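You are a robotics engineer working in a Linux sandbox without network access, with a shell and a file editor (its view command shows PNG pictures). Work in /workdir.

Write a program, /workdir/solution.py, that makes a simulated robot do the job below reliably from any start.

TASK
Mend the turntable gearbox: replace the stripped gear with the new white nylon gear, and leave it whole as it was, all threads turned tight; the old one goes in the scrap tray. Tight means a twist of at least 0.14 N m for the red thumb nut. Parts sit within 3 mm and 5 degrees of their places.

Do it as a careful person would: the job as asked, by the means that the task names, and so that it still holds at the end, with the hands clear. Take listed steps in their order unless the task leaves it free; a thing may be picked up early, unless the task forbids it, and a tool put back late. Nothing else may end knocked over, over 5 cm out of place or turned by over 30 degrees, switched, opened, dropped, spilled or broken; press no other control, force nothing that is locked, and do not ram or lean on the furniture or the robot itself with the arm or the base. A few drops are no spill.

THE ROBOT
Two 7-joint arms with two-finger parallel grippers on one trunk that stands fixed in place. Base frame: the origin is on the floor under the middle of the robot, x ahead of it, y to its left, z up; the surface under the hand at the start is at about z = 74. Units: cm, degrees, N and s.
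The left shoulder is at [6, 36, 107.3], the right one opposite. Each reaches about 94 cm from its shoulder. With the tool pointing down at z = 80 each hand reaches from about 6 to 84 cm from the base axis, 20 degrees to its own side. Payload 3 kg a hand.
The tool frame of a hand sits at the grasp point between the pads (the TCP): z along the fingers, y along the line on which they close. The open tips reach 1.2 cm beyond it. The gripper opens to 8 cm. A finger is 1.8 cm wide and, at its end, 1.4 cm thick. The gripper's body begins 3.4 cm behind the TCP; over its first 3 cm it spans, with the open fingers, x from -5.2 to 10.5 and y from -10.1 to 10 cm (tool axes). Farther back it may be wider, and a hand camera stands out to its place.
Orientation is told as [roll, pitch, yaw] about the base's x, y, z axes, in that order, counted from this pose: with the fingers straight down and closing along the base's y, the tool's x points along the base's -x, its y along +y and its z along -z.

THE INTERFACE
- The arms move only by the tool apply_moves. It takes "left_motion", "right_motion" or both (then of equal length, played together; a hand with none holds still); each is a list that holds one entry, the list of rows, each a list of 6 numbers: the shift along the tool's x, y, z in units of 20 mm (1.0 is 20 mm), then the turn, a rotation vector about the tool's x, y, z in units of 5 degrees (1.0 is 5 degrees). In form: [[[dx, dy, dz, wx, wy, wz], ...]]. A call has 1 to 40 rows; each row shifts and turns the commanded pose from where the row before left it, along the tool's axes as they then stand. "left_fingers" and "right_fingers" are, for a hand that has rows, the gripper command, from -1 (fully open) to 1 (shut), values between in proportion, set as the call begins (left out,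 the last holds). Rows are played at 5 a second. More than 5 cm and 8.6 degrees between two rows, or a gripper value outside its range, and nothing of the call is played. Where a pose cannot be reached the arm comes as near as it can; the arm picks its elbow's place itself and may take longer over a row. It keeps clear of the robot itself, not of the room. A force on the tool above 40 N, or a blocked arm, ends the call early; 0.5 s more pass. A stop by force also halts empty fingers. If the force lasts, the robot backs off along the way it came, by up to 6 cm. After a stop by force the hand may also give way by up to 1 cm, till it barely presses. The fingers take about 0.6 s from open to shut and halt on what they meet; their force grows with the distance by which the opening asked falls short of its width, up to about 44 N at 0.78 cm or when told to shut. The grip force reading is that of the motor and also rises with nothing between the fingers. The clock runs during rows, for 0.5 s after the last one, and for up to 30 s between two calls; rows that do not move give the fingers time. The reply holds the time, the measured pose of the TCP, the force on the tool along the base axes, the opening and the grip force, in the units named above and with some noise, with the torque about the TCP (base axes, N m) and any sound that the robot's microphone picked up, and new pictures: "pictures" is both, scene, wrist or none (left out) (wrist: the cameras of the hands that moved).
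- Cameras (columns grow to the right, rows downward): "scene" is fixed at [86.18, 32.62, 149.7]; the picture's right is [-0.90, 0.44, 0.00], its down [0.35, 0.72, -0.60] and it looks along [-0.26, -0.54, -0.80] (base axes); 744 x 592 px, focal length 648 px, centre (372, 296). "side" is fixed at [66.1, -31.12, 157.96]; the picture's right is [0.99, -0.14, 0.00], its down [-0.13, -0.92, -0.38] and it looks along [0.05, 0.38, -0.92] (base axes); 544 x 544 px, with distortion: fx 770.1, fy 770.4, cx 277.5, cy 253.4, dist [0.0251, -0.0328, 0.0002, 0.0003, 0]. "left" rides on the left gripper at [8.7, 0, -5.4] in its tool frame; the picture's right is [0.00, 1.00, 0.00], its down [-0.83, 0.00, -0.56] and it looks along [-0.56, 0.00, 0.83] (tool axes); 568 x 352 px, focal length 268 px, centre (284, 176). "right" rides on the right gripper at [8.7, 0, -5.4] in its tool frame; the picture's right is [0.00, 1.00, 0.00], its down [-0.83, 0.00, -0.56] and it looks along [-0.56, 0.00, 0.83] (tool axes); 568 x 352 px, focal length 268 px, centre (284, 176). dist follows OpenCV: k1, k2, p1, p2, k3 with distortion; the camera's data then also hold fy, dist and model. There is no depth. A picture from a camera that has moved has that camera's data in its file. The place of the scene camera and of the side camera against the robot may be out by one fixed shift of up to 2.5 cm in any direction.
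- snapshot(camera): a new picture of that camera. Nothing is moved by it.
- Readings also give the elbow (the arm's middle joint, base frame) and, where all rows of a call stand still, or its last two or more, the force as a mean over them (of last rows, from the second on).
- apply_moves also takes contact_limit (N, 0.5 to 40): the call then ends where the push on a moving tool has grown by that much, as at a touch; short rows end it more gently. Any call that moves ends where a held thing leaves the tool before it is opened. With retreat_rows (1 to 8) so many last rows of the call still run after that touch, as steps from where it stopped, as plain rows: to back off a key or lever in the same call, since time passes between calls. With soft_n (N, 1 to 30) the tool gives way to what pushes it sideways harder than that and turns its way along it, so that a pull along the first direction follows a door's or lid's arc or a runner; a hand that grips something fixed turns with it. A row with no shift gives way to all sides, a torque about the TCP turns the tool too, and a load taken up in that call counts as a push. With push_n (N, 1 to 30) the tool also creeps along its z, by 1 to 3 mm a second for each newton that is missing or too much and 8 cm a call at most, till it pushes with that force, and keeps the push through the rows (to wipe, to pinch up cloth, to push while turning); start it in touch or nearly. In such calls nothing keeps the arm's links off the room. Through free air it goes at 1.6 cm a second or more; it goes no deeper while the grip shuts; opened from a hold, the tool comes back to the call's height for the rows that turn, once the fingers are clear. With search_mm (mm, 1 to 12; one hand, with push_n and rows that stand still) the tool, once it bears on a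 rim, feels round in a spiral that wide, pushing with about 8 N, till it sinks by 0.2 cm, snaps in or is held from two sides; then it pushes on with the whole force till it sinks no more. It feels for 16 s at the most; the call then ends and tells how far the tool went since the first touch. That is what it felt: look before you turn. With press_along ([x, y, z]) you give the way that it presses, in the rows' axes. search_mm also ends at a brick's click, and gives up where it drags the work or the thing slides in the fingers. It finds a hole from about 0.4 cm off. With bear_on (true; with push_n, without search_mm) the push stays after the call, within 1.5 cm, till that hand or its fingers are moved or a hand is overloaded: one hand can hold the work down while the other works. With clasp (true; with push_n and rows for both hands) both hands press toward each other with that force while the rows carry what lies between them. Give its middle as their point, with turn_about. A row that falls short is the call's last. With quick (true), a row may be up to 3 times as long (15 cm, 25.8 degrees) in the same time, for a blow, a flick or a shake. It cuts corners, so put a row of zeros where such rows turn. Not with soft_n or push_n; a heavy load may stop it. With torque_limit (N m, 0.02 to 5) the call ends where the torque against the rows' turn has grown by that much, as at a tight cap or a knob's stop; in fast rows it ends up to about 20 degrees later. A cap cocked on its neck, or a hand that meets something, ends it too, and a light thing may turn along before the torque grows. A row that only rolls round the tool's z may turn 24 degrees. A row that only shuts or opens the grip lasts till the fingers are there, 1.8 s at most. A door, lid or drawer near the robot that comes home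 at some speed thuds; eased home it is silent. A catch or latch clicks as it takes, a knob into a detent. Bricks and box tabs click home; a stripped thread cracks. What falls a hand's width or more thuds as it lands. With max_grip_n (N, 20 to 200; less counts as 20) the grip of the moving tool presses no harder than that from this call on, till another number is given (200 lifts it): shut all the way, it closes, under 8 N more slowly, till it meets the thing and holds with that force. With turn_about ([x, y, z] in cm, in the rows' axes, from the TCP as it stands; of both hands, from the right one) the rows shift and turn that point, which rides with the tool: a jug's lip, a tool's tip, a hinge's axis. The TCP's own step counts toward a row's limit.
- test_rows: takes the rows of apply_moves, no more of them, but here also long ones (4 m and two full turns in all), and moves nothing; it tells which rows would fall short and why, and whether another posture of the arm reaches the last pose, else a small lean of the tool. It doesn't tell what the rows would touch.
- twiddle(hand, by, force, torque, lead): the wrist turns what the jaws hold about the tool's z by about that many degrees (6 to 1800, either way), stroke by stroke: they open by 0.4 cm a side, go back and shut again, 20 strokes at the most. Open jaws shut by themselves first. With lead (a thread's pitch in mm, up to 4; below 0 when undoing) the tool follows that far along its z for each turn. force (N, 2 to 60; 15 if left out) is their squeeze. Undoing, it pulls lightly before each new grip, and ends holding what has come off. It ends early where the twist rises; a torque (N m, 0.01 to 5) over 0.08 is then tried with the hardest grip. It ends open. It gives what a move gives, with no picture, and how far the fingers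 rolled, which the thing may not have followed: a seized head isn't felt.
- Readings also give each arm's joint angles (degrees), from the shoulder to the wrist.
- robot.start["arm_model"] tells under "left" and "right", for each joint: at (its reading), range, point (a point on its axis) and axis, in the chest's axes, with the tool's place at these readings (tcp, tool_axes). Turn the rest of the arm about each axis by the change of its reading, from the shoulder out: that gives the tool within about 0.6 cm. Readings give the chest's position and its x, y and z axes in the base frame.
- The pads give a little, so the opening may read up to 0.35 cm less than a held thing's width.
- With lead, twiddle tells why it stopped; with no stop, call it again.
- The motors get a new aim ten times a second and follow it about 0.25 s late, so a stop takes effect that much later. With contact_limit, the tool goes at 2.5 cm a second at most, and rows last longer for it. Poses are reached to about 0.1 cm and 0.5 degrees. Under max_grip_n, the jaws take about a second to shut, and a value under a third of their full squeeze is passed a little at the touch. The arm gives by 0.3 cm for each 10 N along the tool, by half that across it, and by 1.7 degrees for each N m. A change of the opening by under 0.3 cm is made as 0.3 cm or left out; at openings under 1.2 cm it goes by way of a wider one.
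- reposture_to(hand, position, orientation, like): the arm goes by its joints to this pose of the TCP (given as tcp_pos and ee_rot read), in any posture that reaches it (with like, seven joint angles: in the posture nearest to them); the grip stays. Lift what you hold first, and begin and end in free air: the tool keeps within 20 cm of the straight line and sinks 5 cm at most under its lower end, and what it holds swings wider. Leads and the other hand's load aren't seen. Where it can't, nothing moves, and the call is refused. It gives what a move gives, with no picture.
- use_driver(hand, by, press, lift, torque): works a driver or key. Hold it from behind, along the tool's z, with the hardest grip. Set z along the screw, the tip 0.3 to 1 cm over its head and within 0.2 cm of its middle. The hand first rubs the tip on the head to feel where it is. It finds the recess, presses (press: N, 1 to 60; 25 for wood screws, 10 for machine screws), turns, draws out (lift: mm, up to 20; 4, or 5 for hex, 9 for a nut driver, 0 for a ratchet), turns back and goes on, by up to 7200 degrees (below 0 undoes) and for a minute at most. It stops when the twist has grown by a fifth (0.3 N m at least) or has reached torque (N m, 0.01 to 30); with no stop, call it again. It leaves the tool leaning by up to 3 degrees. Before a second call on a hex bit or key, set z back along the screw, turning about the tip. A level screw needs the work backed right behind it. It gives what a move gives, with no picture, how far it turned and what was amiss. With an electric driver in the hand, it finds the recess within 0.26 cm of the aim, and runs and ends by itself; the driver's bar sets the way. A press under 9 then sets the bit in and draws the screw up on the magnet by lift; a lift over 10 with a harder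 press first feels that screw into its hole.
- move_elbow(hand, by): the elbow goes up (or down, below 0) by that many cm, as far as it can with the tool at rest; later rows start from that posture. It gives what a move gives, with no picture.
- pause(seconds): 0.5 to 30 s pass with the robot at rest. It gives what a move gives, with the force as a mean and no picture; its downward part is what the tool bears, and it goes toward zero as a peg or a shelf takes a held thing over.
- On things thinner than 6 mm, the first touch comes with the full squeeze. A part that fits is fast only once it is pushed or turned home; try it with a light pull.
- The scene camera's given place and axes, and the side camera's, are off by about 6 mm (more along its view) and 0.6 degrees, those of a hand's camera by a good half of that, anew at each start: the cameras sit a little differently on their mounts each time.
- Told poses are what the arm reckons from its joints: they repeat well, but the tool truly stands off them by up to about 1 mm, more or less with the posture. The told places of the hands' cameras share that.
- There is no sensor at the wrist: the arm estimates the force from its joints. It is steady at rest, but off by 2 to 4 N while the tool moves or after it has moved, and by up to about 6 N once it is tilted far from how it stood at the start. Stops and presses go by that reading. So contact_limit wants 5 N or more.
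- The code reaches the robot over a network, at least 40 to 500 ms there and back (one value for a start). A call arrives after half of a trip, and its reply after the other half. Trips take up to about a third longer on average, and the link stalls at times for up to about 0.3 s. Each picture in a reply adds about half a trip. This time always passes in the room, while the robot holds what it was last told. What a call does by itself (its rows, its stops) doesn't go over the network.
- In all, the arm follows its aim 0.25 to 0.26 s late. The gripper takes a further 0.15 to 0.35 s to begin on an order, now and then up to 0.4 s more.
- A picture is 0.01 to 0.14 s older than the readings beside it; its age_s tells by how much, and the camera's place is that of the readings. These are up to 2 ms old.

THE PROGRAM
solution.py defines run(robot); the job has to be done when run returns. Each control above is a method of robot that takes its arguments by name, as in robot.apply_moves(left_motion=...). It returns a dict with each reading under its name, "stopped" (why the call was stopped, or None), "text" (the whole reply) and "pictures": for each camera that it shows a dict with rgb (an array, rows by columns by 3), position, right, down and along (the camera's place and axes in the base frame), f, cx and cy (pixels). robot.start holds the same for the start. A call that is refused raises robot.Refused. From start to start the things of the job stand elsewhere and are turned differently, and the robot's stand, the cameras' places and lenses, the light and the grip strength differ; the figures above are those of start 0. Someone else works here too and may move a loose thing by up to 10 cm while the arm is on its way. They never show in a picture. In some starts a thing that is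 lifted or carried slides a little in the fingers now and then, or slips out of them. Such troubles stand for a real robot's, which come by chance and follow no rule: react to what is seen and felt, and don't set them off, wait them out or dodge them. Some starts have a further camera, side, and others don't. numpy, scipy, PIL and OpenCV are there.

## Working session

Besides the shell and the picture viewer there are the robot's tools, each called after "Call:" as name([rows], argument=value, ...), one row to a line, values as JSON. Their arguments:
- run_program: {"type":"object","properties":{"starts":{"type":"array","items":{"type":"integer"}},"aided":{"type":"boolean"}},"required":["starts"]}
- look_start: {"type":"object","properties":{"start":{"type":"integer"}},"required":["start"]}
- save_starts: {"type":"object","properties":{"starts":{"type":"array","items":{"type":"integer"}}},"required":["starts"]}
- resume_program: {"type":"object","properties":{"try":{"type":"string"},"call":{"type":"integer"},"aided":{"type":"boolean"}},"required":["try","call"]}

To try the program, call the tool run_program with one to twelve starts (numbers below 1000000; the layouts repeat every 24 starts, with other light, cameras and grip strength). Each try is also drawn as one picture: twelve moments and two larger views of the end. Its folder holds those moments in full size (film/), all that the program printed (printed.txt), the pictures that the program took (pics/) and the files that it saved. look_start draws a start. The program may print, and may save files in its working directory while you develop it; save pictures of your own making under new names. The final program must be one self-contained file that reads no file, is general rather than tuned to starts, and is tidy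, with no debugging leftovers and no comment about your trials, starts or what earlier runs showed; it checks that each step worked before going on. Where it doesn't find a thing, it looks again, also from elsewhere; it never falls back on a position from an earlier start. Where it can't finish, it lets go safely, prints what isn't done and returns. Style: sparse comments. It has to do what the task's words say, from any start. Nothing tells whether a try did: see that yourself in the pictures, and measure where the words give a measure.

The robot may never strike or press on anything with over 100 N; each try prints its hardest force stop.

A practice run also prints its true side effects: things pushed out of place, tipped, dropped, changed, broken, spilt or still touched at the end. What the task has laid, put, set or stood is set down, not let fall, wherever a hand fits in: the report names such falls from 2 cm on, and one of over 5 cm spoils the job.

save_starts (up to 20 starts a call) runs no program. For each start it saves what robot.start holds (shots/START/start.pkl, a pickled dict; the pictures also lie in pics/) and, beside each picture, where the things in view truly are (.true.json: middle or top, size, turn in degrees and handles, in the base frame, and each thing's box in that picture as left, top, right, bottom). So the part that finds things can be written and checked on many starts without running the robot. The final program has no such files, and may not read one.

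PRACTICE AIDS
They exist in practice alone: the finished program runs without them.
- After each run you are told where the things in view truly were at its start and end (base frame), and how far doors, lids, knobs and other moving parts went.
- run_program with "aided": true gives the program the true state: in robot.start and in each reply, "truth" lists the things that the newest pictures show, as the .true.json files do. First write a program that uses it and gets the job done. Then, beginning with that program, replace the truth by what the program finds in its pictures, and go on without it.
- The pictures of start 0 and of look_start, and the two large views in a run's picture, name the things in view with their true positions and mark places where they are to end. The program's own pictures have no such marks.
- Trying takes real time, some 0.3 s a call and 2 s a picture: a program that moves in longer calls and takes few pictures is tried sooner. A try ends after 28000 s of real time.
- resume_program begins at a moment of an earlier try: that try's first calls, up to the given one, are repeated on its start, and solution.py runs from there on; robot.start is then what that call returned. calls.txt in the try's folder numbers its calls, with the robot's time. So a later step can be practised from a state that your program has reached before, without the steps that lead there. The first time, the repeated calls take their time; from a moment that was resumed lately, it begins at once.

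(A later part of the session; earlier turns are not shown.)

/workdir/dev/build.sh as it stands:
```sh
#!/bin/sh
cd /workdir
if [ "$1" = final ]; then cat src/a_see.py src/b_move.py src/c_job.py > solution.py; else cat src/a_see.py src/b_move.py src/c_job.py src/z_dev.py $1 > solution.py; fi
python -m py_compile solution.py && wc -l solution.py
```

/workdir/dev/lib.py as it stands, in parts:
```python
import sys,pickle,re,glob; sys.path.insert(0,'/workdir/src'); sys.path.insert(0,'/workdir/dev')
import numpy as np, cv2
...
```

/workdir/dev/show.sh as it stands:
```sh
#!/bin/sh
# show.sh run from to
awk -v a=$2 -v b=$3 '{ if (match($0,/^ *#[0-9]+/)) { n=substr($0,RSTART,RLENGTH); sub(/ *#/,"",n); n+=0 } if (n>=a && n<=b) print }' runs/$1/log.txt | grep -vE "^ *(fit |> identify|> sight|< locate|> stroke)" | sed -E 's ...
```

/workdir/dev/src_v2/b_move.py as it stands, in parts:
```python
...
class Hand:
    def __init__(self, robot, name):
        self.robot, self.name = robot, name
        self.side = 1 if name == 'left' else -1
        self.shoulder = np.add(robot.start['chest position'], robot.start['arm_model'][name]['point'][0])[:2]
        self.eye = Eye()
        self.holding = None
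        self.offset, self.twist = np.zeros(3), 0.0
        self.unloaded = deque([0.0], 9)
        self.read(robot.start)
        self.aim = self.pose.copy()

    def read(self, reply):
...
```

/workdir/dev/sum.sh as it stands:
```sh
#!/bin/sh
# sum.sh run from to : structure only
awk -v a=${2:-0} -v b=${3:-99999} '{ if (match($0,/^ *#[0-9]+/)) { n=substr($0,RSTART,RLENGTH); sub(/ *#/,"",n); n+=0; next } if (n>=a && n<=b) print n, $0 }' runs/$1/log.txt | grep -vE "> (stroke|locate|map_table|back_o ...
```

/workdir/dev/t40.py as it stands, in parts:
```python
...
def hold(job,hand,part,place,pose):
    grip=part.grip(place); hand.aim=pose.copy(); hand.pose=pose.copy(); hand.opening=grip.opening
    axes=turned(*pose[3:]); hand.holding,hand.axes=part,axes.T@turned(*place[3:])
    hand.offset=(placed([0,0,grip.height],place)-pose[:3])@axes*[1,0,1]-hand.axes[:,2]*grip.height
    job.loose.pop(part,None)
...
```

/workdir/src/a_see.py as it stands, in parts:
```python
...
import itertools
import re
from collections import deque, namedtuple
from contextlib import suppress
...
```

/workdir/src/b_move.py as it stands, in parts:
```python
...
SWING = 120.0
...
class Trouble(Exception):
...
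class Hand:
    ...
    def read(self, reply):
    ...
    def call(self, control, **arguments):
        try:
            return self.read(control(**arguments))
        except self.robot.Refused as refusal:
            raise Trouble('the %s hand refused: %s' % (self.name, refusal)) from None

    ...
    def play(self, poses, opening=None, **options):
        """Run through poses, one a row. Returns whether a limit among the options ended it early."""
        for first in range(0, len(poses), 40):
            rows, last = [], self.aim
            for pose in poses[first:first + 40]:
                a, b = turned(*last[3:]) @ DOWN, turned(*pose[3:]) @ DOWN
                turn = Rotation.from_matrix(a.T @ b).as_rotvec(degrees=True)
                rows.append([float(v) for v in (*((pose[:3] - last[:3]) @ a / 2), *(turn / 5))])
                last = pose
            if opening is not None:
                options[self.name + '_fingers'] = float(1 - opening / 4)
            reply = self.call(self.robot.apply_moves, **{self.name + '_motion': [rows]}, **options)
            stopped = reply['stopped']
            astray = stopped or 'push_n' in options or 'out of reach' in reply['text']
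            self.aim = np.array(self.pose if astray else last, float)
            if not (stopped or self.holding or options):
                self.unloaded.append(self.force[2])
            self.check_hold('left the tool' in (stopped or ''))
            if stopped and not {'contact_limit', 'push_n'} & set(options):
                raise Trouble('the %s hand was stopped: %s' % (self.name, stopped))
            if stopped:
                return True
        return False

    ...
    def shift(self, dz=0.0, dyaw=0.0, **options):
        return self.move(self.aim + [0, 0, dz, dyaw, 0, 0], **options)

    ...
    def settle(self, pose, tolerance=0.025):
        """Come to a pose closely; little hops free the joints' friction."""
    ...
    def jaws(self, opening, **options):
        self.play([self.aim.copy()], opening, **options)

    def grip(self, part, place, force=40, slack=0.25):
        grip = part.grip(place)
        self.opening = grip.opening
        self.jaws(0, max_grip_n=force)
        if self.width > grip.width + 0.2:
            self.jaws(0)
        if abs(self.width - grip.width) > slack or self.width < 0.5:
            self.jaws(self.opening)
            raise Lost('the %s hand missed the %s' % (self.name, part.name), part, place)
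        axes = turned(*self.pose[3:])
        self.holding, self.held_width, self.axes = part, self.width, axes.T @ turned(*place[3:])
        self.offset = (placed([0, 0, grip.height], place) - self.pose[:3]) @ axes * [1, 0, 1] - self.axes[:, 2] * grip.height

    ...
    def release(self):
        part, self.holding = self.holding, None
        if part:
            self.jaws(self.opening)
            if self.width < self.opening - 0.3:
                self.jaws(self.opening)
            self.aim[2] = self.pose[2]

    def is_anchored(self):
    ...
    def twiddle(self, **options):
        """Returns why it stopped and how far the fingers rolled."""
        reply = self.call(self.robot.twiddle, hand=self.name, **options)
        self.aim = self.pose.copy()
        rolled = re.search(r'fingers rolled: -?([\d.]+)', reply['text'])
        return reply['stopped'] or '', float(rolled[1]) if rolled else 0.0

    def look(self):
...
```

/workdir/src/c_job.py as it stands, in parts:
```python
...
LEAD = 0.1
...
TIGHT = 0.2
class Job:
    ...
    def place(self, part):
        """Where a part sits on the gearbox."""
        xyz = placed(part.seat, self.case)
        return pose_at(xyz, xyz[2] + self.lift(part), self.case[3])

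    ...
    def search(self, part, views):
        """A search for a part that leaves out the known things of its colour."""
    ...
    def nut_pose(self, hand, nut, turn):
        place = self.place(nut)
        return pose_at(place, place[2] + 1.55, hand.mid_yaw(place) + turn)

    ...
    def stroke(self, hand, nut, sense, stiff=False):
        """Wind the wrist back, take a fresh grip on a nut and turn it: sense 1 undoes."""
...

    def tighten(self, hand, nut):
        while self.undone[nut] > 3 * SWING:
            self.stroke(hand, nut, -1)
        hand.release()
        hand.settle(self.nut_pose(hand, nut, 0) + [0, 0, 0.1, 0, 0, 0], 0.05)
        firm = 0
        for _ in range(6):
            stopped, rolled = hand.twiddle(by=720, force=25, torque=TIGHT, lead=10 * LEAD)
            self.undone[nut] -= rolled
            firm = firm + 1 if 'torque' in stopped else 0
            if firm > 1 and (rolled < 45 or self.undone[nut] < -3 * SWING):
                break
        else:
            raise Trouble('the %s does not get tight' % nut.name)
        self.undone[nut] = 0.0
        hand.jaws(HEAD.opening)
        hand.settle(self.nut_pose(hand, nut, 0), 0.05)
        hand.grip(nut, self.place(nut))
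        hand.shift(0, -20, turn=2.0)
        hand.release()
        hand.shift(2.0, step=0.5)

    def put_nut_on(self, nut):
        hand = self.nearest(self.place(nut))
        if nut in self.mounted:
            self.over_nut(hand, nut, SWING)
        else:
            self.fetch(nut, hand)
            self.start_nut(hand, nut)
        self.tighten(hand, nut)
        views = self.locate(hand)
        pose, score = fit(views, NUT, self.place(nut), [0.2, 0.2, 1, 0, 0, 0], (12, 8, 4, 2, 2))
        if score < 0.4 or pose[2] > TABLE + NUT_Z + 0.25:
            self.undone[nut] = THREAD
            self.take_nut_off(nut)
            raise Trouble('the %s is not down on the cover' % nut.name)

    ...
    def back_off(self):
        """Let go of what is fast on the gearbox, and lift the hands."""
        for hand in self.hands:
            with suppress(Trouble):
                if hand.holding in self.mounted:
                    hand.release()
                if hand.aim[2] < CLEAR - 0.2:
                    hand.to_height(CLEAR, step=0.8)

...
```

Call:
run_program(starts=[5,37], aided=true)

```text
start 5: the program ran to its end; ended at 1545 s after 761 calls; force stops 0; side effects: none; picture: runs/041_start5/film.png
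truly, at the start (base frame, cm): gearbox case middle [66.8, -9.7, 77.4], turned -17.0 degrees; brass gear middle [63.4, -10.6, 78.4], turned -17.0 degrees; white nylon gear middle [77.2, 7.3, 75.0], turned -25.0 degrees; black gear middle [69.9, -12.5, 78.4], turned -17.0 degrees; gearbox cover middle [66.3, -11.4, 79.8], turned -17.0 degrees; red thumb nut middle [59.4, -9.4, 80.9], turned -17.0 degrees; red thumb nut middle [73.2, -13.5, 80.9], turned -17.0 degrees; stripped gear middle [66.6, -11.5, 78.4], turned -17.0 degrees; scrap tray top [73.8, -24.7, 74.4], turned -93.0 degrees; orange t-shirt middle [76.5, -41.5, 76.6], its own corners (two of the hem, then the upper outer ends) [[77.9, -31.6, 74.2], [70.8, -46.6, 74.2], [73.5, -47.6, 75.6], [82.7, -36.9, 74.1]], the middle of its top edge [74.1, -53.8, 74.8], 20% lying open; scrap tray middle [73.8, -24.7, 75.4], turned -93.0 degrees; blue t-shirt middle [74.5, 23.4, 76.6], its own corners (two of the hem, then the upper outer ends) [[65.7, 28.1, 74.2], [77.3, 16.3, 74.2], [79.2, 18.5, 75.6], [72.3, 30.8, 74.1]], the middle of its top edge [85.2, 17.0, 74.8], 20% lying open; rack jaw middle [88.5, 2.5, 76.5], turned 165.0 degrees
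truly, at the end (base frame, cm): gearbox case middle [65.5, -9.1, 77.4], turned -16.0 degrees; brass gear middle [62.1, -10.0, 78.4], turned -16.0 degrees; white nylon gear middle [77.2, 7.3, 75.0], turned -25.0 degrees; black gear middle [68.6, -11.8, 78.4], turned -16.0 degrees; gearbox cover middle [65.0, -10.8, 79.8], turned -16.0 degrees; red thumb nut middle [58.1, -8.8, 80.9], turned -39.0 degrees; red thumb nut middle [72.0, -12.8, 80.9], turned -37.0 degrees; stripped gear middle [65.3, -10.9, 78.4], turned -16.0 degrees; scrap tray top [73.8, -24.7, 74.4], turned -93.0 degrees; folded teal t-shirt middle [73.4, 48.1, 77.1], turned -89.0 degrees; blue t-shirt middle [74.5, 23.4, 76.6], its own corners (two of the hem, then the upper outer ends) [[65.7, 28.1, 74.2], [77.3, 16.3, 74.2], [79.2, 18.5, 75.6], [72.3, 30.8, 74.1]], the middle of its top edge [85.2, 17.0, 74.8], 20% lying open; scrap tray middle [73.8, -24.7, 75.4], turned -93.0 degrees; orange t-shirt middle [76.5, -41.5, 76.6], its own corners (two of the hem, then the upper outer ends) [[77.9, -31.6, 74.2], [70.8, -46.6, 74.2], [73.5, -47.6, 75.6], [82.7, -36.9, 74.1]], the middle of its top edge [74.1, -53.8, 74.8], 20% lying open; folded teal t-shirt middle [73.7, 47.3, 75.0], turned -91.0 degrees
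25 0.05:10(106t) 0.09:-12(110t) 0.12:-6(111t) 0.14:-14(125t) 0.17:-16(118t) 0.20:-18(122t) 0.09:-4(88t) 0.12:-10(111t) 0.14:-10(111t) 0.17:-13(125t) 0.20:-19(181t) 0.25:-23(160t)
45 0.05:6(103t) 0.09:-3(107t) 0.12:-7(107t) 0.14:-11(107t) 0.17:-17(106t) 0.20:-20(106t) 0.09:-8(85t) 0.12:-8(107t) 0.14:-12(107t) 0.17:-17(107t) 0.20:-15(107t) 0.25:-21(129t)

start 37: the program ran to its end; ended at 1546 s after 772 calls; force stops 0; side effects: none; picture: runs/041_start37/film.png
truly, at the start (base frame, cm): gearbox case middle [67.0, 10.6, 77.4], turned 6.0 degrees; brass gear middle [64.2, 8.5, 78.4], turned 6.0 degrees; white nylon gear middle [79.1, 22.2, 75.0], turned -2.0 degrees; black gear middle [70.9, 9.2, 78.4], turned 6.0 degrees; gearbox cover middle [67.2, 8.8, 79.8], turned 6.0 degrees; red thumb nut middle [60.1, 8.1, 80.9], turned 6.0 degrees; red thumb nut middle [74.4, 9.5, 80.9], turned 6.0 degrees; stripped gear middle [67.5, 8.9, 78.4], turned 6.0 degrees; scrap tray top [77.8, -5.0, 74.4], turned 41.0 degrees; blue t-shirt middle [74.5, 38.4, 76.6], its own corners (two of the hem, then the upper outer ends) [[65.7, 43.1, 74.2], [77.3, 31.3, 74.2], [79.2, 33.5, 75.6], [72.3, 45.8, 74.1]], the middle of its top edge [85.2, 32.0, 74.8], 20% lying open; orange t-shirt middle [76.5, -26.5, 76.6], its own corners (two of the hem, then the upper outer ends) [[77.9, -16.6, 74.2], [70.8, -31.6, 74.2], [73.5, -32.6, 75.6], [82.7, -21.9, 74.1]], the middle of its top edge [74.1, -38.8, 74.8], 20% lying open; scrap tray middle [77.8, -5.0, 75.4], turned 41.0 degrees
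truly, at the end (base frame, cm): gearbox case middle [66.4, 11.0, 77.4], turned 4.0 degrees; brass gear middle [63.5, 9.0, 78.4], turned 4.0 degrees; white nylon gear middle [79.1, 22.2, 75.0], turned -2.0 degrees; black gear middle [70.2, 9.5, 78.4], turned 3.0 degrees; gearbox cover middle [66.5, 9.3, 79.8], turned 4.0 degrees; red thumb nut middle [59.3, 8.7, 80.9], turned -17.0 degrees; red thumb nut middle [73.7, 9.8, 80.9], turned -14.0 degrees; stripped gear middle [66.8, 9.3, 78.4], turned 4.0 degrees; scrap tray top [77.8, -5.0, 74.4], turned 41.0 degrees; blue t-shirt middle [74.5, 38.4, 76.6], its own corners (two of the hem, then the upper outer ends) [[65.7, 43.1, 74.2], [77.3, 31.3, 74.2], [79.2, 33.5, 75.6], [72.3, 45.8, 74.1]], the middle of its top edge [85.2, 32.0, 74.8], 20% lying open; orange t-shirt middle [76.5, -26.5, 76.6], its own corners (two of the hem, then the upper outer ends) [[77.9, -16.6, 74.2], [70.8, -31.6, 74.2], [73.5, -32.6, 75.6], [82.7, -21.9, 74.1]], the middle of its top edge [74.1, -38.8, 74.8], 20% lying open; folded teal t-shirt middle [73.4, 63.1, 77.1], turned -89.0 degrees; folded teal t-shirt middle [73.7, 62.3, 75.0], turned -91.0 degrees
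25 0.05:-4(111t) 0.09:-3(112t) 0.12:-13(111t) 0.14:-15(111t) 0.17:-13(111t) 0.20:-22(194t) 0.09:-15(87t) 0.12:-11(118t) 0.14:-9(111t) 0.17:-16(111t) 0.20:-17(112t) 0.25:-21(111t)
45 0.05:6(106t) 0.09:-9(131t) 0.12:-8(107t) 0.14:-11(107t) 0.17:-14(107t) 0.20:-15(107t) 0.09:-4(86t) 0.12:-16(107t) 0.14:-12(107t) 0.17:-14(107t) 0.20:-16(106t) 0.25:-18(107t)
```

```bash
cd /workdir && python - <<'EOF'
def sub(path, old, new, n=1):
    s = open(path).read()
    assert s.count(old) == n, (path, old, s.count(old))
    open(path, 'w').write(s.replace(old, new))
s = open('src/c_job.py').read()
a = s.index('    def tighten(self, hand, nut):'); b = s.index('    def put_nut_on(self, nut):')
s = s[:a] + '''    def tighten(self, hand, nut):
        """Run a nut down till the wrist has felt the twist twice, then nip it up as far as the pads hold."""
        while self.undone[nut] > 3 * SWING:
            self.stroke(hand, nut, -1)
        self.undone[nut], stops = 0.0, 0
        for calls in itertools.count():
            hand.release()
            hand.settle(self.nut_pose(hand, nut, 0) + [0, 0, 0.1, 0, 0, 0], 0.05)
            if stops == 2 or calls == 5:
                break
            stops += hand.twiddle(by=720, force=40, torque=TIGHT, lead=10 * LEAD)
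        if not stops:
            raise Trouble('the %s does not get tight' % nut.name)
        hand.grip(nut, self.place(nut))
        hand.shift(0, -20, turn=2.0)
        hand.release()
        hand.shift(2.0, step=0.5)

''' + s[b:]
open('src/c_job.py', 'w').write(s)
sub('src/c_job.py', '''                if hand.holding in self.mounted:
                    hand.release()
''', '''                if hand.holding in self.mounted | {None}:
                    hand.release()
''')
sub('src/b_move.py', '''        """Returns why it stopped and how far the fingers rolled."""
        reply = self.call(self.robot.twiddle, hand=self.name, **options)
        self.aim = self.pose.copy()
        rolled = re.search(r'fingers rolled: -?([\\d.]+)', reply['text'])
        return reply['stopped'] or '', float(rolled[1]) if rolled else 0.0
''', '''        """Returns whether the twist rose to the torque asked for."""
        stopped = self.call(self.robot.twiddle, hand=self.name, **options)['stopped']
        self.aim = self.pose.copy()
        return 'torque' in (stopped or '')
''')
sub('src/b_move.py', '''        part, self.holding = self.holding, None
        if part:
            self.jaws(self.opening)
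            if self.width < self.opening - 0.3:
                self.jaws(self.opening)
            self.aim[2] = self.pose[2]
''', '''        self.holding = None
        for _ in range(2):
            if self.width < self.opening - 0.25:
                self.jaws(self.opening)
        self.aim[2] = self.pose[2]
''')
sub('src/b_move.py', '''        self.opening = grip.opening
''', '')
sub('src/b_move.py', '''                options[self.name + '_fingers'] = float(1 - opening / 4)
''', '''                options[self.name + '_fingers'] = float(1 - opening / 4)
                self.opening = opening or self.opening
''')
sub('src/a_see.py', 'import re\n', '')
EOF
grep -n "\bre\." src/*.py; grep -n "release()" src/*.py; sed -i 's/^import sys,pickle,re,glob/import sys,pickle,re,glob/' dev/lib.py; grep -h twiddle runs/0[34]*/log.txt | grep -oE "stopped: .*" | sort | uniq -c
```

```text
src/b_move.py:112:                self.release()
src/c_job.py:287:        hand.release()
src/c_job.py:366:        hand.release()
src/c_job.py:423:            hand.release()
src/c_job.py:457:        hand.release()
src/c_job.py:499:            hand.release()
src/c_job.py:508:        hand.release()
src/c_job.py:584:                    hand.release()
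src/c_job.py:596:                    hand.release()
      2 stopped: the arm has no room for the strokes
    276 stopped: the twist at the wrist rose to the torque asked for
```

```bash
cd /workdir && python - <<'EOF'
def sub(path, old, new, n=1):
    s = open(path).read()
    assert s.count(old) == n, (path, old, s.count(old))
    open(path, 'w').write(s.replace(old, new))
sub('src/b_move.py', '''        self.holding = None
        for _ in range(2):
            if self.width < self.opening - 0.25:
                self.jaws(self.opening)
        self.aim[2] = self.pose[2]
''', '''        if self.holding:
            self.holding = None
            self.jaws(self.opening)
        if self.width < self.opening - 0.25:
            self.jaws(self.opening)
        self.aim[2] = self.pose[2]
''')
EOF
dev/build.sh; python dev/lint.py
```

```text
1533 solution.py
undefined set()
no attr set()
unused set()
```

Call:
run_program(starts=[47,48,49,50,51,52,53,54], aided=true)

```text
start 47: the program ran to its end; ended at 1275 s after 607 calls; force stops 0; side effects: none; picture: runs/042_start47/film.png
truly, at the start (base frame, cm): gearbox case middle [65.4, 5.2, 77.4], turned 10.0 degrees; brass gear middle [62.7, 2.9, 78.4], turned 10.0 degrees; white nylon gear middle [75.1, 23.8, 75.0], turned -16.0 degrees; black gear middle [69.3, 4.1, 78.4], turned 10.0 degrees; gearbox cover middle [65.7, 3.4, 79.8], turned 10.0 degrees; red thumb nut middle [58.6, 2.1, 80.9], turned 10.0 degrees; red thumb nut middle [72.8, 4.8, 80.9], turned 10.0 degrees; stripped gear middle [66.0, 3.5, 78.4], turned 10.0 degrees; scrap tray top [68.1, -12.4, 74.4], turned -89.0 degrees; scrap tray middle [68.1, -12.4, 75.4], turned -89.0 degrees; orange t-shirt middle [76.5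, -26.5, 76.6], its own corners (two of the hem, then the upper outer ends) [[77.9, -16.6, 74.2], [70.8, -31.6, 74.2], [73.5, -32.6, 75.6], [82.7, -21.9, 74.1]], the middle of its top edge [74.1, -38.8, 74.8], 20% lying open
truly, at the end (base frame, cm): gearbox case middle [65.4, 5.3, 77.4], turned 10.0 degrees; brass gear middle [62.8, 3.1, 78.4], turned 10.0 degrees; white nylon gear middle [66.0, 3.6, 78.4], turned -60.0 degrees; black gear middle [69.4, 4.2, 78.4], turned 10.0 degrees; gearbox cover middle [65.7, 3.5, 79.8], turned 10.0 degrees; red thumb nut middle [58.6, 2.3, 80.9], turned -23.0 degrees; red thumb nut middle [72.8, 4.8, 80.9], turned -25.0 degrees; stripped gear middle [67.9, -12.2, 75.4], turned -60.0 degrees; scrap tray top [68.1, -12.4, 74.4], turned -89.0 degrees; blue t-shirt middle [74.5, 38.4, 76.6], its own corners (two of the hem, then the upper outer ends) [[65.7, 43.1, 74.2], [77.3, 31.3, 74.2], [79.2, 33.5, 75.6], [72.3, 45.8, 74.1]], the middle of its top edge [85.2, 32.0, 74.8], 20% lying open; orange t-shirt middle [76.5, -26.5, 76.6], its own corners (two of the hem, then the upper outer ends) [[77.9, -16.6, 74.2], [70.8, -31.6, 74.2], [73.5, -32.6, 75.6], [82.7, -21.9, 74.1]], the middle of its top edge [74.1, -38.8, 74.8], 20% lying open; scrap tray middle [68.1, -12.4, 75.4], turned -89.0 degrees

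start 48: the program ran to its end; ended at 1822 s after 974 calls; force stops 0; side effects: none; picture: runs/042_start48/film.png
truly, at the start (base frame, cm): gearbox case middle [79.3, -4.3, 77.4], turned 3.0 degrees; brass gear middle [76.4, -6.3, 78.4], turned 3.0 degrees; white nylon gear middle [76.8, 10.8, 75.0], turned -8.0 degrees; black gear middle [83.1, -5.9, 78.4], turned 3.0 degrees; gearbox cover middle [79.4, -6.1, 79.8], turned 3.0 degrees; red thumb nut middle [72.2, -6.5, 80.9], turned 3.0 degrees; red thumb nut middle [86.6, -5.8, 80.9], turned 3.0 degrees; stripped gear middle [79.7, -6.1, 78.4], turned 3.0 degrees; scrap tray top [79.2, -19.2, 74.4], turned -90.0 degrees; blue t-shirt middle [74.5, 28.4, 76.6], its own corners (two of the hem, then the upper outer ends) [[65.7, 33.1, 74.2], [77.3, 21.3, 74.2], [79.2, 23.5, 75.6], [72.3, 35.8, 74.1]], the middle of its top edge [85.2, 22.0, 74.8], 20% lying open; orange t-shirt middle [76.5, -36.5, 76.6], its own corners (two of the hem, then the upper outer ends) [[77.9, -26.6, 74.2], [70.8, -41.6, 74.2], [73.5, -42.6, 75.6], [82.7, -31.9, 74.1]], the middle of its top edge [74.1, -48.8, 74.8], 20% lying open; scrap tray middle [79.2, -19.2, 75.4], turned -90.0 degrees; folded teal t-shirt middle [73.4, 53.1, 77.1], turned -89.0 degrees; folded teal t-shirt middle [73.7, 52.3, 75.0], turned -91.0 degrees; rack jaw middle [88.5, 7.5, 76.5], turned 165.0 degrees
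truly, at the end (base frame, cm): gearbox case middle [79.3, -4.3, 77.4], turned 3.0 degrees; brass gear middle [76.4, -6.3, 78.4], turned 3.0 degrees; white nylon gear middle [79.7, -6.1, 78.4], turned -46.0 degrees; black gear middle [83.1, -5.9, 78.4], turned 3.0 degrees; gearbox cover middle [79.5, -6.2, 79.8], turned 3.0 degrees; red thumb nut middle [72.2, -6.5, 80.9], turned -23.0 degrees; red thumb nut middle [86.6, -5.7, 80.9], turned -114.0 degrees; stripped gear middle [79.1, -19.3, 75.4], turned -75.0 degrees; scrap tray top [79.2, -19.2, 74.4], turned -90.0 degrees; blue t-shirt middle [74.5, 28.4, 76.6], its own corners (two of the hem, then the upper outer ends) [[65.7, 33.1, 74.2], [77.3, 21.3, 74.2], [79.2, 23.5, 75.6], [72.3, 35.8, 74.1]], the middle of its top edge [85.2, 22.0, 74.8], 20% lying open; orange t-shirt middle [76.5, -36.5, 76.6], its own corners (two of the hem, then the upper outer ends) [[77.9, -26.6, 74.2], [70.8, -41.6, 74.2], [73.5, -42.6, 75.6], [82.7, -31.9, 74.1]], the middle of its top edge [74.1, -48.8, 74.8], 20% lying open; scrap tray middle [79.2, -19.2, 75.4], turned -90.0 degrees
T#319 set_down: the new gear slipped out of the left hand
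T#384 take_cover_off: the cover slipped out of the left hand
T#423 pick: the cover slipped out of the left hand
T#696 seat: the cover slipped out of the left hand

start 49: the program ran to its end; ended at 1193 s after 655 calls; force stops 0; side effects: none; picture: runs/042_start49/film.png
truly, at the start (base frame, cm): gearbox case middle [66.6, -4.0, 77.4], turned -15.0 degrees; brass gear middle [63.2, -5.0, 78.4], turned -15.0 degrees; white nylon gear middle [78.6, 9.5, 75.0], turned 0.0 degrees; black gear middle [69.7, -6.7, 78.4], turned -15.0 degrees; gearbox cover middle [66.1, -5.8, 79.8], turned -15.0 degrees; red thumb nut middle [59.2, -3.9, 80.9], turned -15.0 degrees; red thumb nut middle [73.1, -7.6, 80.9], turned -15.0 degrees; stripped gear middle [66.4, -5.8, 78.4], turned -15.0 degrees; scrap tray top [71.9, -18.5, 74.4], turned -88.0 degrees; scrap tray middle [71.9, -18.5, 75.4], turned -88.0 degrees; orange t-shirt middle [76.5, -36.5, 76.6], its own corners (two of the hem, then the upper outer ends) [[77.9, -26.6, 74.2], [70.8, -41.6, 74.2], [73.5, -42.6, 75.6], [82.7, -31.9, 74.1]], the middle of its top edge [74.1, -48.8, 74.8], 20% lying open; blue t-shirt middle [74.5, 28.4, 76.6], its own corners (two of the hem, then the upper outer ends) [[65.7, 33.1, 74.2], [77.3, 21.3, 74.2], [79.2, 23.5, 75.6], [72.3, 35.8, 74.1]], the middle of its top edge [85.2, 22.0, 74.8], 20% lying open
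truly, at the end (base frame, cm): gearbox case middle [66.6, -3.9, 77.4], turned -15.0 degrees; brass gear middle [63.2, -4.9, 78.4], turned -15.0 degrees; white nylon gear middle [66.4, -5.7, 78.4], turned -87.0 degrees; black gear middle [69.7, -6.6, 78.4], turned -15.0 degrees; gearbox cover middle [66.1, -5.7, 79.8], turned -16.0 degrees; red thumb nut middle [59.2, -3.8, 80.9], turned -168.0 degrees; red thumb nut middle [73.1, -7.6, 80.9], turned 86.0 degrees; stripped gear middle [70.8, -19.0, 75.4], turned -16.0 degrees; scrap tray top [71.9, -18.5, 74.4], turned -88.0 degrees; blue t-shirt middle [74.5, 28.4, 76.6], its own corners (two of the hem, then the upper outer ends) [[65.7, 33.1, 74.2], [77.3, 21.3, 74.2], [79.2, 23.5, 75.6], [72.3, 35.8, 74.1]], the middle of its top edge [85.2, 22.0, 74.8], 20% lying open; orange t-shirt middle [76.5, -36.5, 76.6], its own corners (two of the hem, then the upper outer ends) [[77.9, -26.6, 74.2], [70.8, -41.6, 74.2], [73.5, -42.6, 75.6], [82.7, -31.9, 74.1]], the middle of its top edge [74.1, -48.8, 74.8], 20% lying open; scrap tray middle [71.9, -18.5, 75.4], turned -88.0 degrees; folded teal t-shirt middle [73.4, 53.1, 77.1], turned -89.0 degrees; folded teal t-shirt middle [73.7, 52.3, 75.0], turned -91.0 degrees

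start 50: the program ran to its end; ended at 1149 s after 620 calls; force stops 0; side effects: none; picture: runs/042_start50/film.png
truly, at the start (base frame, cm): gearbox case middle [66.8, -0.7, 77.4], turned -14.0 degrees; brass gear middle [63.4, -1.7, 78.4], turned -14.0 degrees; white nylon gear middle [75.5, 11.2, 75.0], turned 19.0 degrees; black gear middle [70.0, -3.3, 78.4], turned -14.0 degrees; gearbox cover middle [66.4, -2.5, 79.8], turned -14.0 degrees; red thumb nut middle [59.4, -0.8, 80.9], turned -14.0 degrees; red thumb nut middle [73.4, -4.1, 80.9], turned -14.0 degrees; stripped gear middle [66.7, -2.5, 78.4], turned -14.0 degrees; scrap tray top [70.7, -14.8, 74.4], turned 15.0 degrees; blue t-shirt middle [74.5, 28.4, 76.6], its own corners (two of the hem, then the upper outer ends) [[65.7, 33.1, 74.2], [77.3, 21.3, 74.2], [79.2, 23.5, 75.6], [72.3, 35.8, 74.1]], the middle of its top edge [85.2, 22.0, 74.8], 20% lying open; scrap tray middle [70.7, -14.8, 75.4], turned 15.0 degrees; orange t-shirt middle [76.5, -36.5, 76.6], its own corners (two of the hem, then the upper outer ends) [[77.9, -26.6, 74.2], [70.8, -41.6, 74.2], [73.5, -42.6, 75.6], [82.7, -31.9, 74.1]], the middle of its top edge [74.1, -48.8, 74.8], 20% lying open; folded teal t-shirt middle [73.4, 53.1, 77.1], turned -89.0 degrees; folded teal t-shirt middle [73.7, 52.3, 75.0], turned -91.0 degrees
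truly, at the end (base frame, cm): gearbox case middle [66.9, -0.7, 77.4], turned -14.0 degrees; brass gear middle [63.5, -1.7, 78.4], turned -14.0 degrees; white nylon gear middle [66.7, -2.5, 78.4], turned -34.0 degrees; black gear middle [70.0, -3.3, 78.4], turned -14.0 degrees; gearbox cover middle [66.5, -2.5, 79.8], turned -14.0 degrees; red thumb nut middle [59.5, -0.7, 80.9], turned 50.0 degrees; red thumb nut middle [73.4, -4.2, 80.9], turned -38.0 degrees; stripped gear middle [70.7, -14.6, 75.4], turned -15.0 degrees; scrap tray top [70.7, -14.8, 74.4], turned 15.0 degrees; blue t-shirt middle [74.5, 28.4, 76.6], its own corners (two of the hem, then the upper outer ends) [[65.7, 33.1, 74.2], [77.3, 21.3, 74.2], [79.2, 23.5, 75.6], [72.3, 35.8, 74.1]], the middle of its top edge [85.2, 22.0, 74.8], 20% lying open; orange t-shirt middle [76.5, -36.5, 76.6], its own corners (two of the hem, then the upper outer ends) [[77.9, -26.6, 74.2], [70.8, -41.6, 74.2], [73.5, -42.6, 75.6], [82.7, -31.9, 74.1]], the middle of its top edge [74.1, -48.8, 74.8], 20% lying open; scrap tray middle [70.7, -14.8, 75.4], turned 15.0 degrees; folded teal t-shirt middle [73.4, 53.1, 77.1], turned -89.0 degrees; folded teal t-shirt middle [73.7, 52.3, 75.0], turned -91.0 degrees

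start 51: the program ran to its end; ended at 1383 s after 636 calls; force stops 0; side effects: none; picture: runs/042_start51/film.png
truly, at the start (base frame, cm): gearbox case middle [62.1, 3.8, 77.4], turned 58.0 degrees; brass gear middle [62.1, 0.3, 78.4], turned 58.0 degrees; white nylon gear middle [77.9, 7.6, 75.0], turned 14.0 degrees; black gear middle [65.6, 6.0, 78.4], turned 58.0 degrees; gearbox cover middle [63.7, 2.8, 79.8], turned 58.0 degrees; red thumb nut middle [59.9, -3.3, 80.9], turned 58.0 degrees; red thumb nut middle [67.5, 9.0, 80.9], turned 58.0 degrees; stripped gear middle [63.8, 3.1, 78.4], turned 58.0 degrees; scrap tray top [71.8, -16.4, 74.4], turned -21.0 degrees; blue t-shirt middle [74.5, 28.4, 76.6], its own corners (two of the hem, then the upper outer ends) [[65.7, 33.1, 74.2], [77.3, 21.3, 74.2], [79.2, 23.5, 75.6], [72.3, 35.8, 74.1]], the middle of its top edge [85.2, 22.0, 74.8], 20% lying open; scrap tray middle [71.8, -16.4, 75.4], turned -21.0 degrees; folded teal t-shirt middle [73.4, 53.1, 77.1], turned -89.0 degrees; orange t-shirt middle [76.5, -36.5, 76.6], its own corners (two of the hem, then the upper outer ends) [[77.9, -26.6, 74.2], [70.8, -41.6, 74.2], [73.5, -42.6, 75.6], [82.7, -31.9, 74.1]], the middle of its top edge [74.1, -48.8, 74.8], 20% lying open; folded teal t-shirt middle [73.7, 52.3, 75.0], turned -91.0 degrees
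truly, at the end (base frame, cm): gearbox case middle [62.1, 3.8, 77.4], turned 58.0 degrees; brass gear middle [62.1, 0.3, 78.4], turned 58.0 degrees; white nylon gear middle [63.8, 3.2, 78.4], turned -12.0 degrees; black gear middle [65.6, 6.1, 78.4], turned 58.0 degrees; gearbox cover middle [63.7, 2.9, 79.8], turned 58.0 degrees; red thumb nut middle [59.9, -3.2, 80.9], turned 49.0 degrees; red thumb nut middle [67.5, 9.0, 80.9], turned 39.0 degrees; stripped gear middle [71.9, -16.2, 75.4], turned -30.0 degrees; scrap tray top [71.8, -16.4, 74.4], turned -21.0 degrees; blue t-shirt middle [74.5, 28.4, 76.6], its own corners (two of the hem, then the upper outer ends) [[65.7, 33.1, 74.2], [77.3, 21.3, 74.2], [79.2, 23.5, 75.6], [72.3, 35.8, 74.1]], the middle of its top edge [85.2, 22.0, 74.8], 20% lying open; orange t-shirt middle [76.5, -36.5, 76.6], its own corners (two of the hem, then the upper outer ends) [[77.9, -26.6, 74.2], [70.8, -41.6, 74.2], [73.5, -42.6, 75.6], [82.7, -31.9, 74.1]], the middle of its top edge [74.1, -48.8, 74.8], 20% lying open; scrap tray middle [71.8, -16.4, 75.4], turned -21.0 degrees; folded teal t-shirt middle [73.4, 53.1, 77.1], turned -89.0 degrees; folded teal t-shirt middle [73.7, 52.3, 75.0], turned -91.0 degrees

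start 52: the program ran to its end; ended at 1304 s after 713 calls; force stops 0; side effects: none; picture: runs/042_start52/film.png
truly, at the start (base frame, cm): gearbox case middle [72.4, 6.7, 77.4], turned -32.0 degrees; brass gear middle [68.9, 6.7, 78.4], turned -32.0 degrees; white nylon gear middle [84.1, 21.1, 75.0], turned 13.0 degrees; black gear middle [74.6, 3.2, 78.4], turned -32.0 degrees; gearbox cover middle [71.5, 5.2, 79.8], turned -32.0 degrees; red thumb nut middle [65.3, 8.9, 80.9], turned -32.0 degrees; red thumb nut middle [77.6, 1.4, 80.9], turned -32.0 degrees; stripped gear middle [71.7, 5.0, 78.4], turned -32.0 degrees; scrap tray top [74.1, -12.0, 74.4], turned -106.0 degrees; blue t-shirt middle [79.5, 38.4, 76.6], its own corners (two of the hem, then the upper outer ends) [[70.7, 43.1, 74.2], [82.3, 31.3, 74.2], [84.2, 33.5, 75.6], [77.3, 45.8, 74.1]], the middle of its top edge [90.2, 32.0, 74.8], 20% lying open; scrap tray middle [74.1, -12.0, 75.4], turned -106.0 degrees; orange t-shirt middle [81.5, -26.5, 76.6], its own corners (two of the hem, then the upper outer ends) [[82.9, -16.6, 74.2], [75.8, -31.6, 74.2], [78.5, -32.6, 75.6], [87.7, -21.9, 74.1]], the middle of its top edge [79.1, -38.8, 74.8], 20% lying open; rack jaw middle [93.5, 17.5, 76.5], turned 165.0 degrees
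truly, at the end (base frame, cm): gearbox case middle [72.5, 6.7, 77.4], turned -32.0 degrees; brass gear middle [69.0, 6.7, 78.4], turned -32.0 degrees; white nylon gear middle [71.8, 5.0, 78.4], turned -52.0 degrees; black gear middle [74.7, 3.2, 78.4], turned -31.0 degrees; gearbox cover middle [71.5, 5.1, 79.8], turned -32.0 degrees; red thumb nut middle [65.4, 8.9, 80.9], turned 172.0 degrees; red thumb nut middle [77.6, 1.4, 80.9], turned -159.0 degrees; stripped gear middle [74.2, -12.2, 75.4], turned -60.0 degrees; scrap tray top [74.1, -12.0, 74.4], turned -106.0 degrees; blue t-shirt middle [79.5, 38.4, 76.6], its own corners (two of the hem, then the upper outer ends) [[70.7, 43.1, 74.2], [82.3, 31.3, 74.2], [84.2, 33.5, 75.6], [77.3, 45.8, 74.1]], the middle of its top edge [90.2, 32.0, 74.8], 20% lying open; orange t-shirt middle [81.5, -26.5, 76.6], its own corners (two of the hem, then the upper outer ends) [[82.9, -16.6, 74.2], [75.8, -31.6, 74.2], [78.5, -32.6, 75.6], [87.7, -21.9, 74.1]], the middle of its top edge [79.1, -38.8, 74.8], 20% lying open; scrap tray middle [74.1, -12.0, 75.4], turned -106.0 degrees

start 53: the program ran to its end; ended at 1170 s after 609 calls; force stops 0; side effects: none; picture: runs/042_start53/film.png
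truly, at the start (base frame, cm): gearbox case middle [66.8, -9.7, 77.4], turned -17.0 degrees; brass gear middle [63.4, -10.6, 78.4], turned -17.0 degrees; white nylon gear middle [77.2, 7.3, 75.0], turned -25.0 degrees; black gear middle [69.9, -12.5, 78.4], turned -17.0 degrees; gearbox cover middle [66.3, -11.4, 79.8], turned -17.0 degrees; red thumb nut middle [59.4, -9.4, 80.9], turned -17.0 degrees; red thumb nut middle [73.2, -13.5, 80.9], turned -17.0 degrees; stripped gear middle [66.6, -11.5, 78.4], turned -17.0 degrees; scrap tray top [73.8, -24.7, 74.4], turned -93.0 degrees; blue t-shirt middle [74.5, 23.4, 76.6], its own corners (two of the hem, then the upper outer ends) [[65.7, 28.1, 74.2], [77.3, 16.3, 74.2], [79.2, 18.5, 75.6], [72.3, 30.8, 74.1]], the middle of its top edge [85.2, 17.0, 74.8], 20% lying open; orange t-shirt middle [76.5, -41.5, 76.6], its own corners (two of the hem, then the upper outer ends) [[77.9, -31.6, 74.2], [70.8, -46.6, 74.2], [73.5, -47.6, 75.6], [82.7, -36.9, 74.1]], the middle of its top edge [74.1, -53.8, 74.8], 20% lying open; rack jaw middle [88.5, 2.5, 76.5], turned 165.0 degrees; scrap tray middle [73.8, -24.7, 75.4], turned -93.0 degrees
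truly, at the end (base frame, cm): gearbox case middle [66.9, -9.9, 77.4], turned -17.0 degrees; brass gear middle [63.6, -10.7, 78.4], turned -16.0 degrees; white nylon gear middle [66.7, -11.7, 78.4], turned -107.0 degrees; black gear middle [70.0, -12.6, 78.4], turned -17.0 degrees; gearbox cover middle [66.4, -11.6, 79.8], turned -17.0 degrees; red thumb nut middle [59.5, -9.5, 80.9], turned -33.0 degrees; red thumb nut middle [73.3, -13.6, 80.9], turned -31.0 degrees; stripped gear middle [73.6, -25.2, 75.4], turned -75.0 degrees; scrap tray top [73.8, -24.7, 74.4], turned -93.0 degrees; blue t-shirt middle [74.5, 23.4, 76.6], its own corners (two of the hem, then the upper outer ends) [[65.7, 28.1, 74.2], [77.3, 16.3, 74.2], [79.2, 18.5, 75.6], [72.3, 30.8, 74.1]], the middle of its top edge [85.2, 17.0, 74.8], 20% lying open; scrap tray middle [73.8, -24.7, 75.4], turned -93.0 degrees; orange t-shirt middle [76.5, -41.5, 76.6], its own corners (two of the hem, then the upper outer ends) [[77.9, -31.6, 74.2], [70.8, -46.6, 74.2], [73.5, -47.6, 75.6], [82.7, -36.9, 74.1]], the middle of its top edge [74.1, -53.8, 74.8], 20% lying open

start 54: the program ran to its end; ended at 1258 s after 677 calls; force stops 0; side effects: none; picture: runs/042_start54/film.png
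truly, at the start (base frame, cm): gearbox case middle [69.3, 9.8, 77.4], turned 3.0 degrees; brass gear middle [66.4, 7.9, 78.4], turned 3.0 degrees; white nylon gear middle [79.7, 22.9, 75.0], turned -24.0 degrees; black gear middle [73.1, 8.2, 78.4], turned 3.0 degrees; gearbox cover middle [69.4, 8.0, 79.8], turned 3.0 degrees; red thumb nut middle [62.2, 7.7, 80.9], turned 3.0 degrees; red thumb nut middle [76.6, 8.3, 80.9], turned 3.0 degrees; stripped gear middle [69.7, 8.0, 78.4], turned 3.0 degrees; scrap tray top [77.7, -6.1, 74.4], turned 83.0 degrees; orange t-shirt middle [76.5, -26.5, 76.6], its own corners (two of the hem, then the upper outer ends) [[77.9, -16.6, 74.2], [70.8, -31.6, 74.2], [73.5, -32.6, 75.6], [82.7, -21.9, 74.1]], the middle of its top edge [74.1, -38.8, 74.8], 20% lying open; blue t-shirt middle [74.5, 38.4, 76.6], its own corners (two of the hem, then the upper outer ends) [[65.7, 43.1, 74.2], [77.3, 31.3, 74.2], [79.2, 33.5, 75.6], [72.3, 45.8, 74.1]], the middle of its top edge [85.2, 32.0, 74.8], 20% lying open; scrap tray middle [77.7, -6.1, 75.4], turned 83.0 degrees
truly, at the end (base frame, cm): gearbox case middle [69.4, 9.8, 77.4], turned 3.0 degrees; brass gear middle [66.5, 7.9, 78.4], turned 3.0 degrees; white nylon gear middle [69.7, 8.0, 78.4], turned -107.0 degrees; black gear middle [73.1, 8.2, 78.4], turned 3.0 degrees; gearbox cover middle [69.4, 8.0, 79.8], turned 2.0 degrees; red thumb nut middle [62.2, 7.7, 80.9], turned -97.0 degrees; red thumb nut middle [76.6, 8.4, 80.9], turned 14.0 degrees; stripped gear middle [78.0, -6.2, 75.4], turned 0.0 degrees; scrap tray top [77.7, -6.1, 74.4], turned 83.0 degrees; blue t-shirt middle [74.5, 38.4, 76.6], its own corners (two of the hem, then the upper outer ends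) [[65.7, 43.1, 74.2], [77.3, 31.3, 74.2], [79.2, 33.5, 75.6], [72.3, 45.8, 74.1]], the middle of its top edge [85.2, 32.0, 74.8], 20% lying open; orange t-shirt middle [76.5, -26.5, 76.6], its own corners (two of the hem, then the upper outer ends) [[77.9, -16.6, 74.2], [70.8, -31.6, 74.2], [73.5, -32.6, 75.6], [82.7, -21.9, 74.1]], the middle of its top edge [74.1, -38.8, 74.8], 20% lying open
```

```bash
cd /workdir; for r in runs/042_*; do echo -n "$(basename $r | cut -c10-): "; grep -h twiddle $r/log.txt | sed -E 's/.*rolled: ([0-9]+).*(torque asked|no room|rose).*/\1t/; s/.*rolled: ([0-9]+).*/\1-/' | tr '\n' ' '; echo "search=$(grep -c search_mm $r/log.txt) snd=$(grep -ci sound $r/log.txt)"; done; dev/sum.sh 042_start48 380 800 120 | grep -E "TROUBLE|< examine|> pick|> seat|> survey"; dev/show.sh 042_start48 690 698 170
```

```text
47: 235t 0t 251t 1t search=1 snd=0
48: 250t 2t 256t 1t search=0 snd=0
49: 235t 2t 241t 1t search=1 snd=0
50: 303t 2t 266t 2t search=1 snd=0
51: 276t 2t 236t 1t search=1 snd=0
52: 235t 0t 240t 1t search=1 snd=0
53: 235t 0t 250t 1t search=0 snd=0
54: 234t 2t 240t 0t search=1 snd=0
384 TROUBLE take_cover_off the cover slipped out of the left hand
408 < examine [ 67.93 2.97 74. 343.46 0. 0. ] centre [67.93 2.97 74.3 ]
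408 > pick left cover
423 TROUBLE pick the cover slipped out of the left hand
449 < examine [ 67.8 2.95 74. 343.06 0. 0. ] centre [67.8 2.95 74.3 ]
449 > pick left cover
484 < examine [66.29 5.87 74.85 7.82 0. 22.73] centre [66.31 5.76 75.13]
484 > pick right cover
520 < examine [64.69 6.53 74.85 13.58 0. 22.73] centre [64.71 6.42 75.13]
520 > pick right cover
559 < examine [70.87 4.94 74. 0.53 0. 0. ] centre [70.87 4.94 74.3 ]
601 < examine [ 79.21 -19.31 74.38 -92.11 -0.74 0.74] centre [ 79.2 -19.3 75.38]
614 < examine [ 63.23 13.65 74. -83.54 0. 0. ] centre [63.23 13.65 75. ]
621 > pick right new gear
639 > seat right 10.00 2.40
672 < examine [70.87 4.94 74. 0.82 0. 0. ] centre [70.87 4.94 74.3 ]
678 > pick left cover
694 > seat left 360 1.30
696 TROUBLE seat the cover slipped out of the left hand
708 < examine [70.45 6.99 74. 5.28 0. 0. ] centre [70.45 6.99 74.3 ]
714 > pick left cover
725 > seat left 360 1.30
753 < examine [ 63.3 -16.38 74. 44.51 0. 0. ] centre [ 63.3 -16.38 74.72]
759 > pick right first nut
#690 1256 l [70.78, 4.96, 75.37] [-0.2, 0.0, 0.5] F -0.5 0.8 -0.2 w 6.4 0.0 
#691 1258 l [70.74, 4.98, 75.36] [0.2, -0.3, 1.0] F -0.8 1.5 0.6 w 6.4 0.1 
#692 1259 l [70.77, 4.95, 75.39] [0.1, 0.1, 1.0] F -0.3 1.5 1.2 w 6.4 0.1 
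#693 1261 l [70.77, 4.95, 75.4] [0.1, 0.1, 1.0] F -0.4 1.5 1.2 w 4.31 40.8 max_grip_n=40.00 fingers=1.00 
#694 1262 l [70.78, 5.03, 76.91] [0.1, 0.1, 1.0] F -1.1 2.2 -0.9 w 4.31 40.7 
< fetch left 
> seat left 360 1.30
#695 1264 l [70.71, 4.95, 85.48] [0.1, 0.1, 1.0] F -2.1 1.0 -1.1 w 3.32 0.0 STOP 7 the held thing left the tool; the commanded pose is now the measured one
#696 1266 l [70.72, 4.95, 85.46] [0.1, 0.1, 1.0] F -2.1 1.0 -1.0 w 6.35 0.0 fingers=-0.60 
TROUBLE seat the cover slipped out of the left hand
> back_off
> put_cover_on
> fetch cover left right
> bring cover left right
> find cover
> examine cover [70.72 4.95 74. 0. 0. 0. ]
#697 1268 l [68.13, 1.91, 86.5] [-0.1, -0.2, 49.3] F 0.3 1.2 0.3 w 7.95 0.0 fingers=-1.00 
```

```bash
cd /workdir && dev/show.sh 042_start48 449 560 150 | grep -E "cover\(|approach|score|set_down" | cut -c1-140; dev/show.sh 035_start15 410 436 150 | grep -E "cover\(|score" | cut -c1-140
```

```text
score [ 67.8 2.95 74. 163.06 0. 0. ] 0.92
approach left False 4.81 [ 62.07 4.7 75.54 -16.94 -12. 0. ]
approach right False 4.89 [ 62.07 4.7 75.54 -16.94 -12. 0. ]
approach left True 32.22 [ 67.8 2.95 75.38 -16.94 0. 0. ]
approach right True 32.30 [ 67.8 2.95 75.38 -16.94 0. 0. ]
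approach left False 4.81 [ 62.07 4.7 75.54 -16.94 -12. 0. ]
> set_down left arr arr
#466 PIC 84 left cover(66.4, 7.8, 75.9, 16.0, 0) nut(67.1, 8.8, 74.8, 160.0, 0)
#475 PIC 85 left cover(66.3, 5.7, 75.1, 8.0, 23) nut(67.6, 8.5, 75.0, 160.0, 23)
score [66.29 5.87 74.85 7.82 0. 22.73] 0.94
approach left False 3.77 [60.37 4.94 75.38 7.82 0. 0. ]
approach right False 3.75 [60.37 4.94 75.38 7.82 0. 0. ]
approach right False 3.75 [60.37 4.94 75.38 7.82 0. 0. ]
> set_down right arr arr
#500 PIC 90 right cover(64.7, 6.5, 76.6, 15.0, 23) nut(67.6, 8.9, 74.8, 157.0, 0)
#511 PIC 91 left cover(64.8, 6.4, 75.1, 14.0, 22) nut(67.5, 10.2, 74.8, 157.0, 4)
score [64.69 6.53 74.85 13.58 0. 22.73] 0.96
approach left False 3.24 [64.71 6.42 75.44 13.58 -4. 0. ]
approach right False 3.21 [64.71 6.42 75.44 13.58 -4. 0. ]
approach right False 3.21 [64.71 6.42 75.44 13.58 -4. 0. ]
> set_down right arr arr
#540 PIC 96 right HELD gearbox [ 0.01 0.02 -0.31] tilt 22 cover(70.8, 5.0, 76.8, 0.0, 22) nut(67.5, 10.2, 74.8, 157.0, 0)
#550 PIC 97 left cover(70.8, 5.0, 74.3, 1.0, 0)
score [70.87 4.94 74. 0.53 0. 0. ] 0.92
approach left False 0.05 [70.87 4.94 75.38 0.53 0. 0. ]
approach right False 0.06 [70.87 4.94 75.38 0.53 0. 0. ]
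approach left True 0.05 [70.87 4.94 75.38 0.53 0. 0. ]
#417 PIC 70 left cover(60.4, -10.6, 76.0, -88.0, 0)
#426 PIC 71 right cover(60.5, -10.7, 75.1, -98.0, 21) nut(63.3, -11.7, 75.0, -126.0, 23)
score [ 60.59 -10.7 74.77 82.14 0. -20.45] 0.95
```

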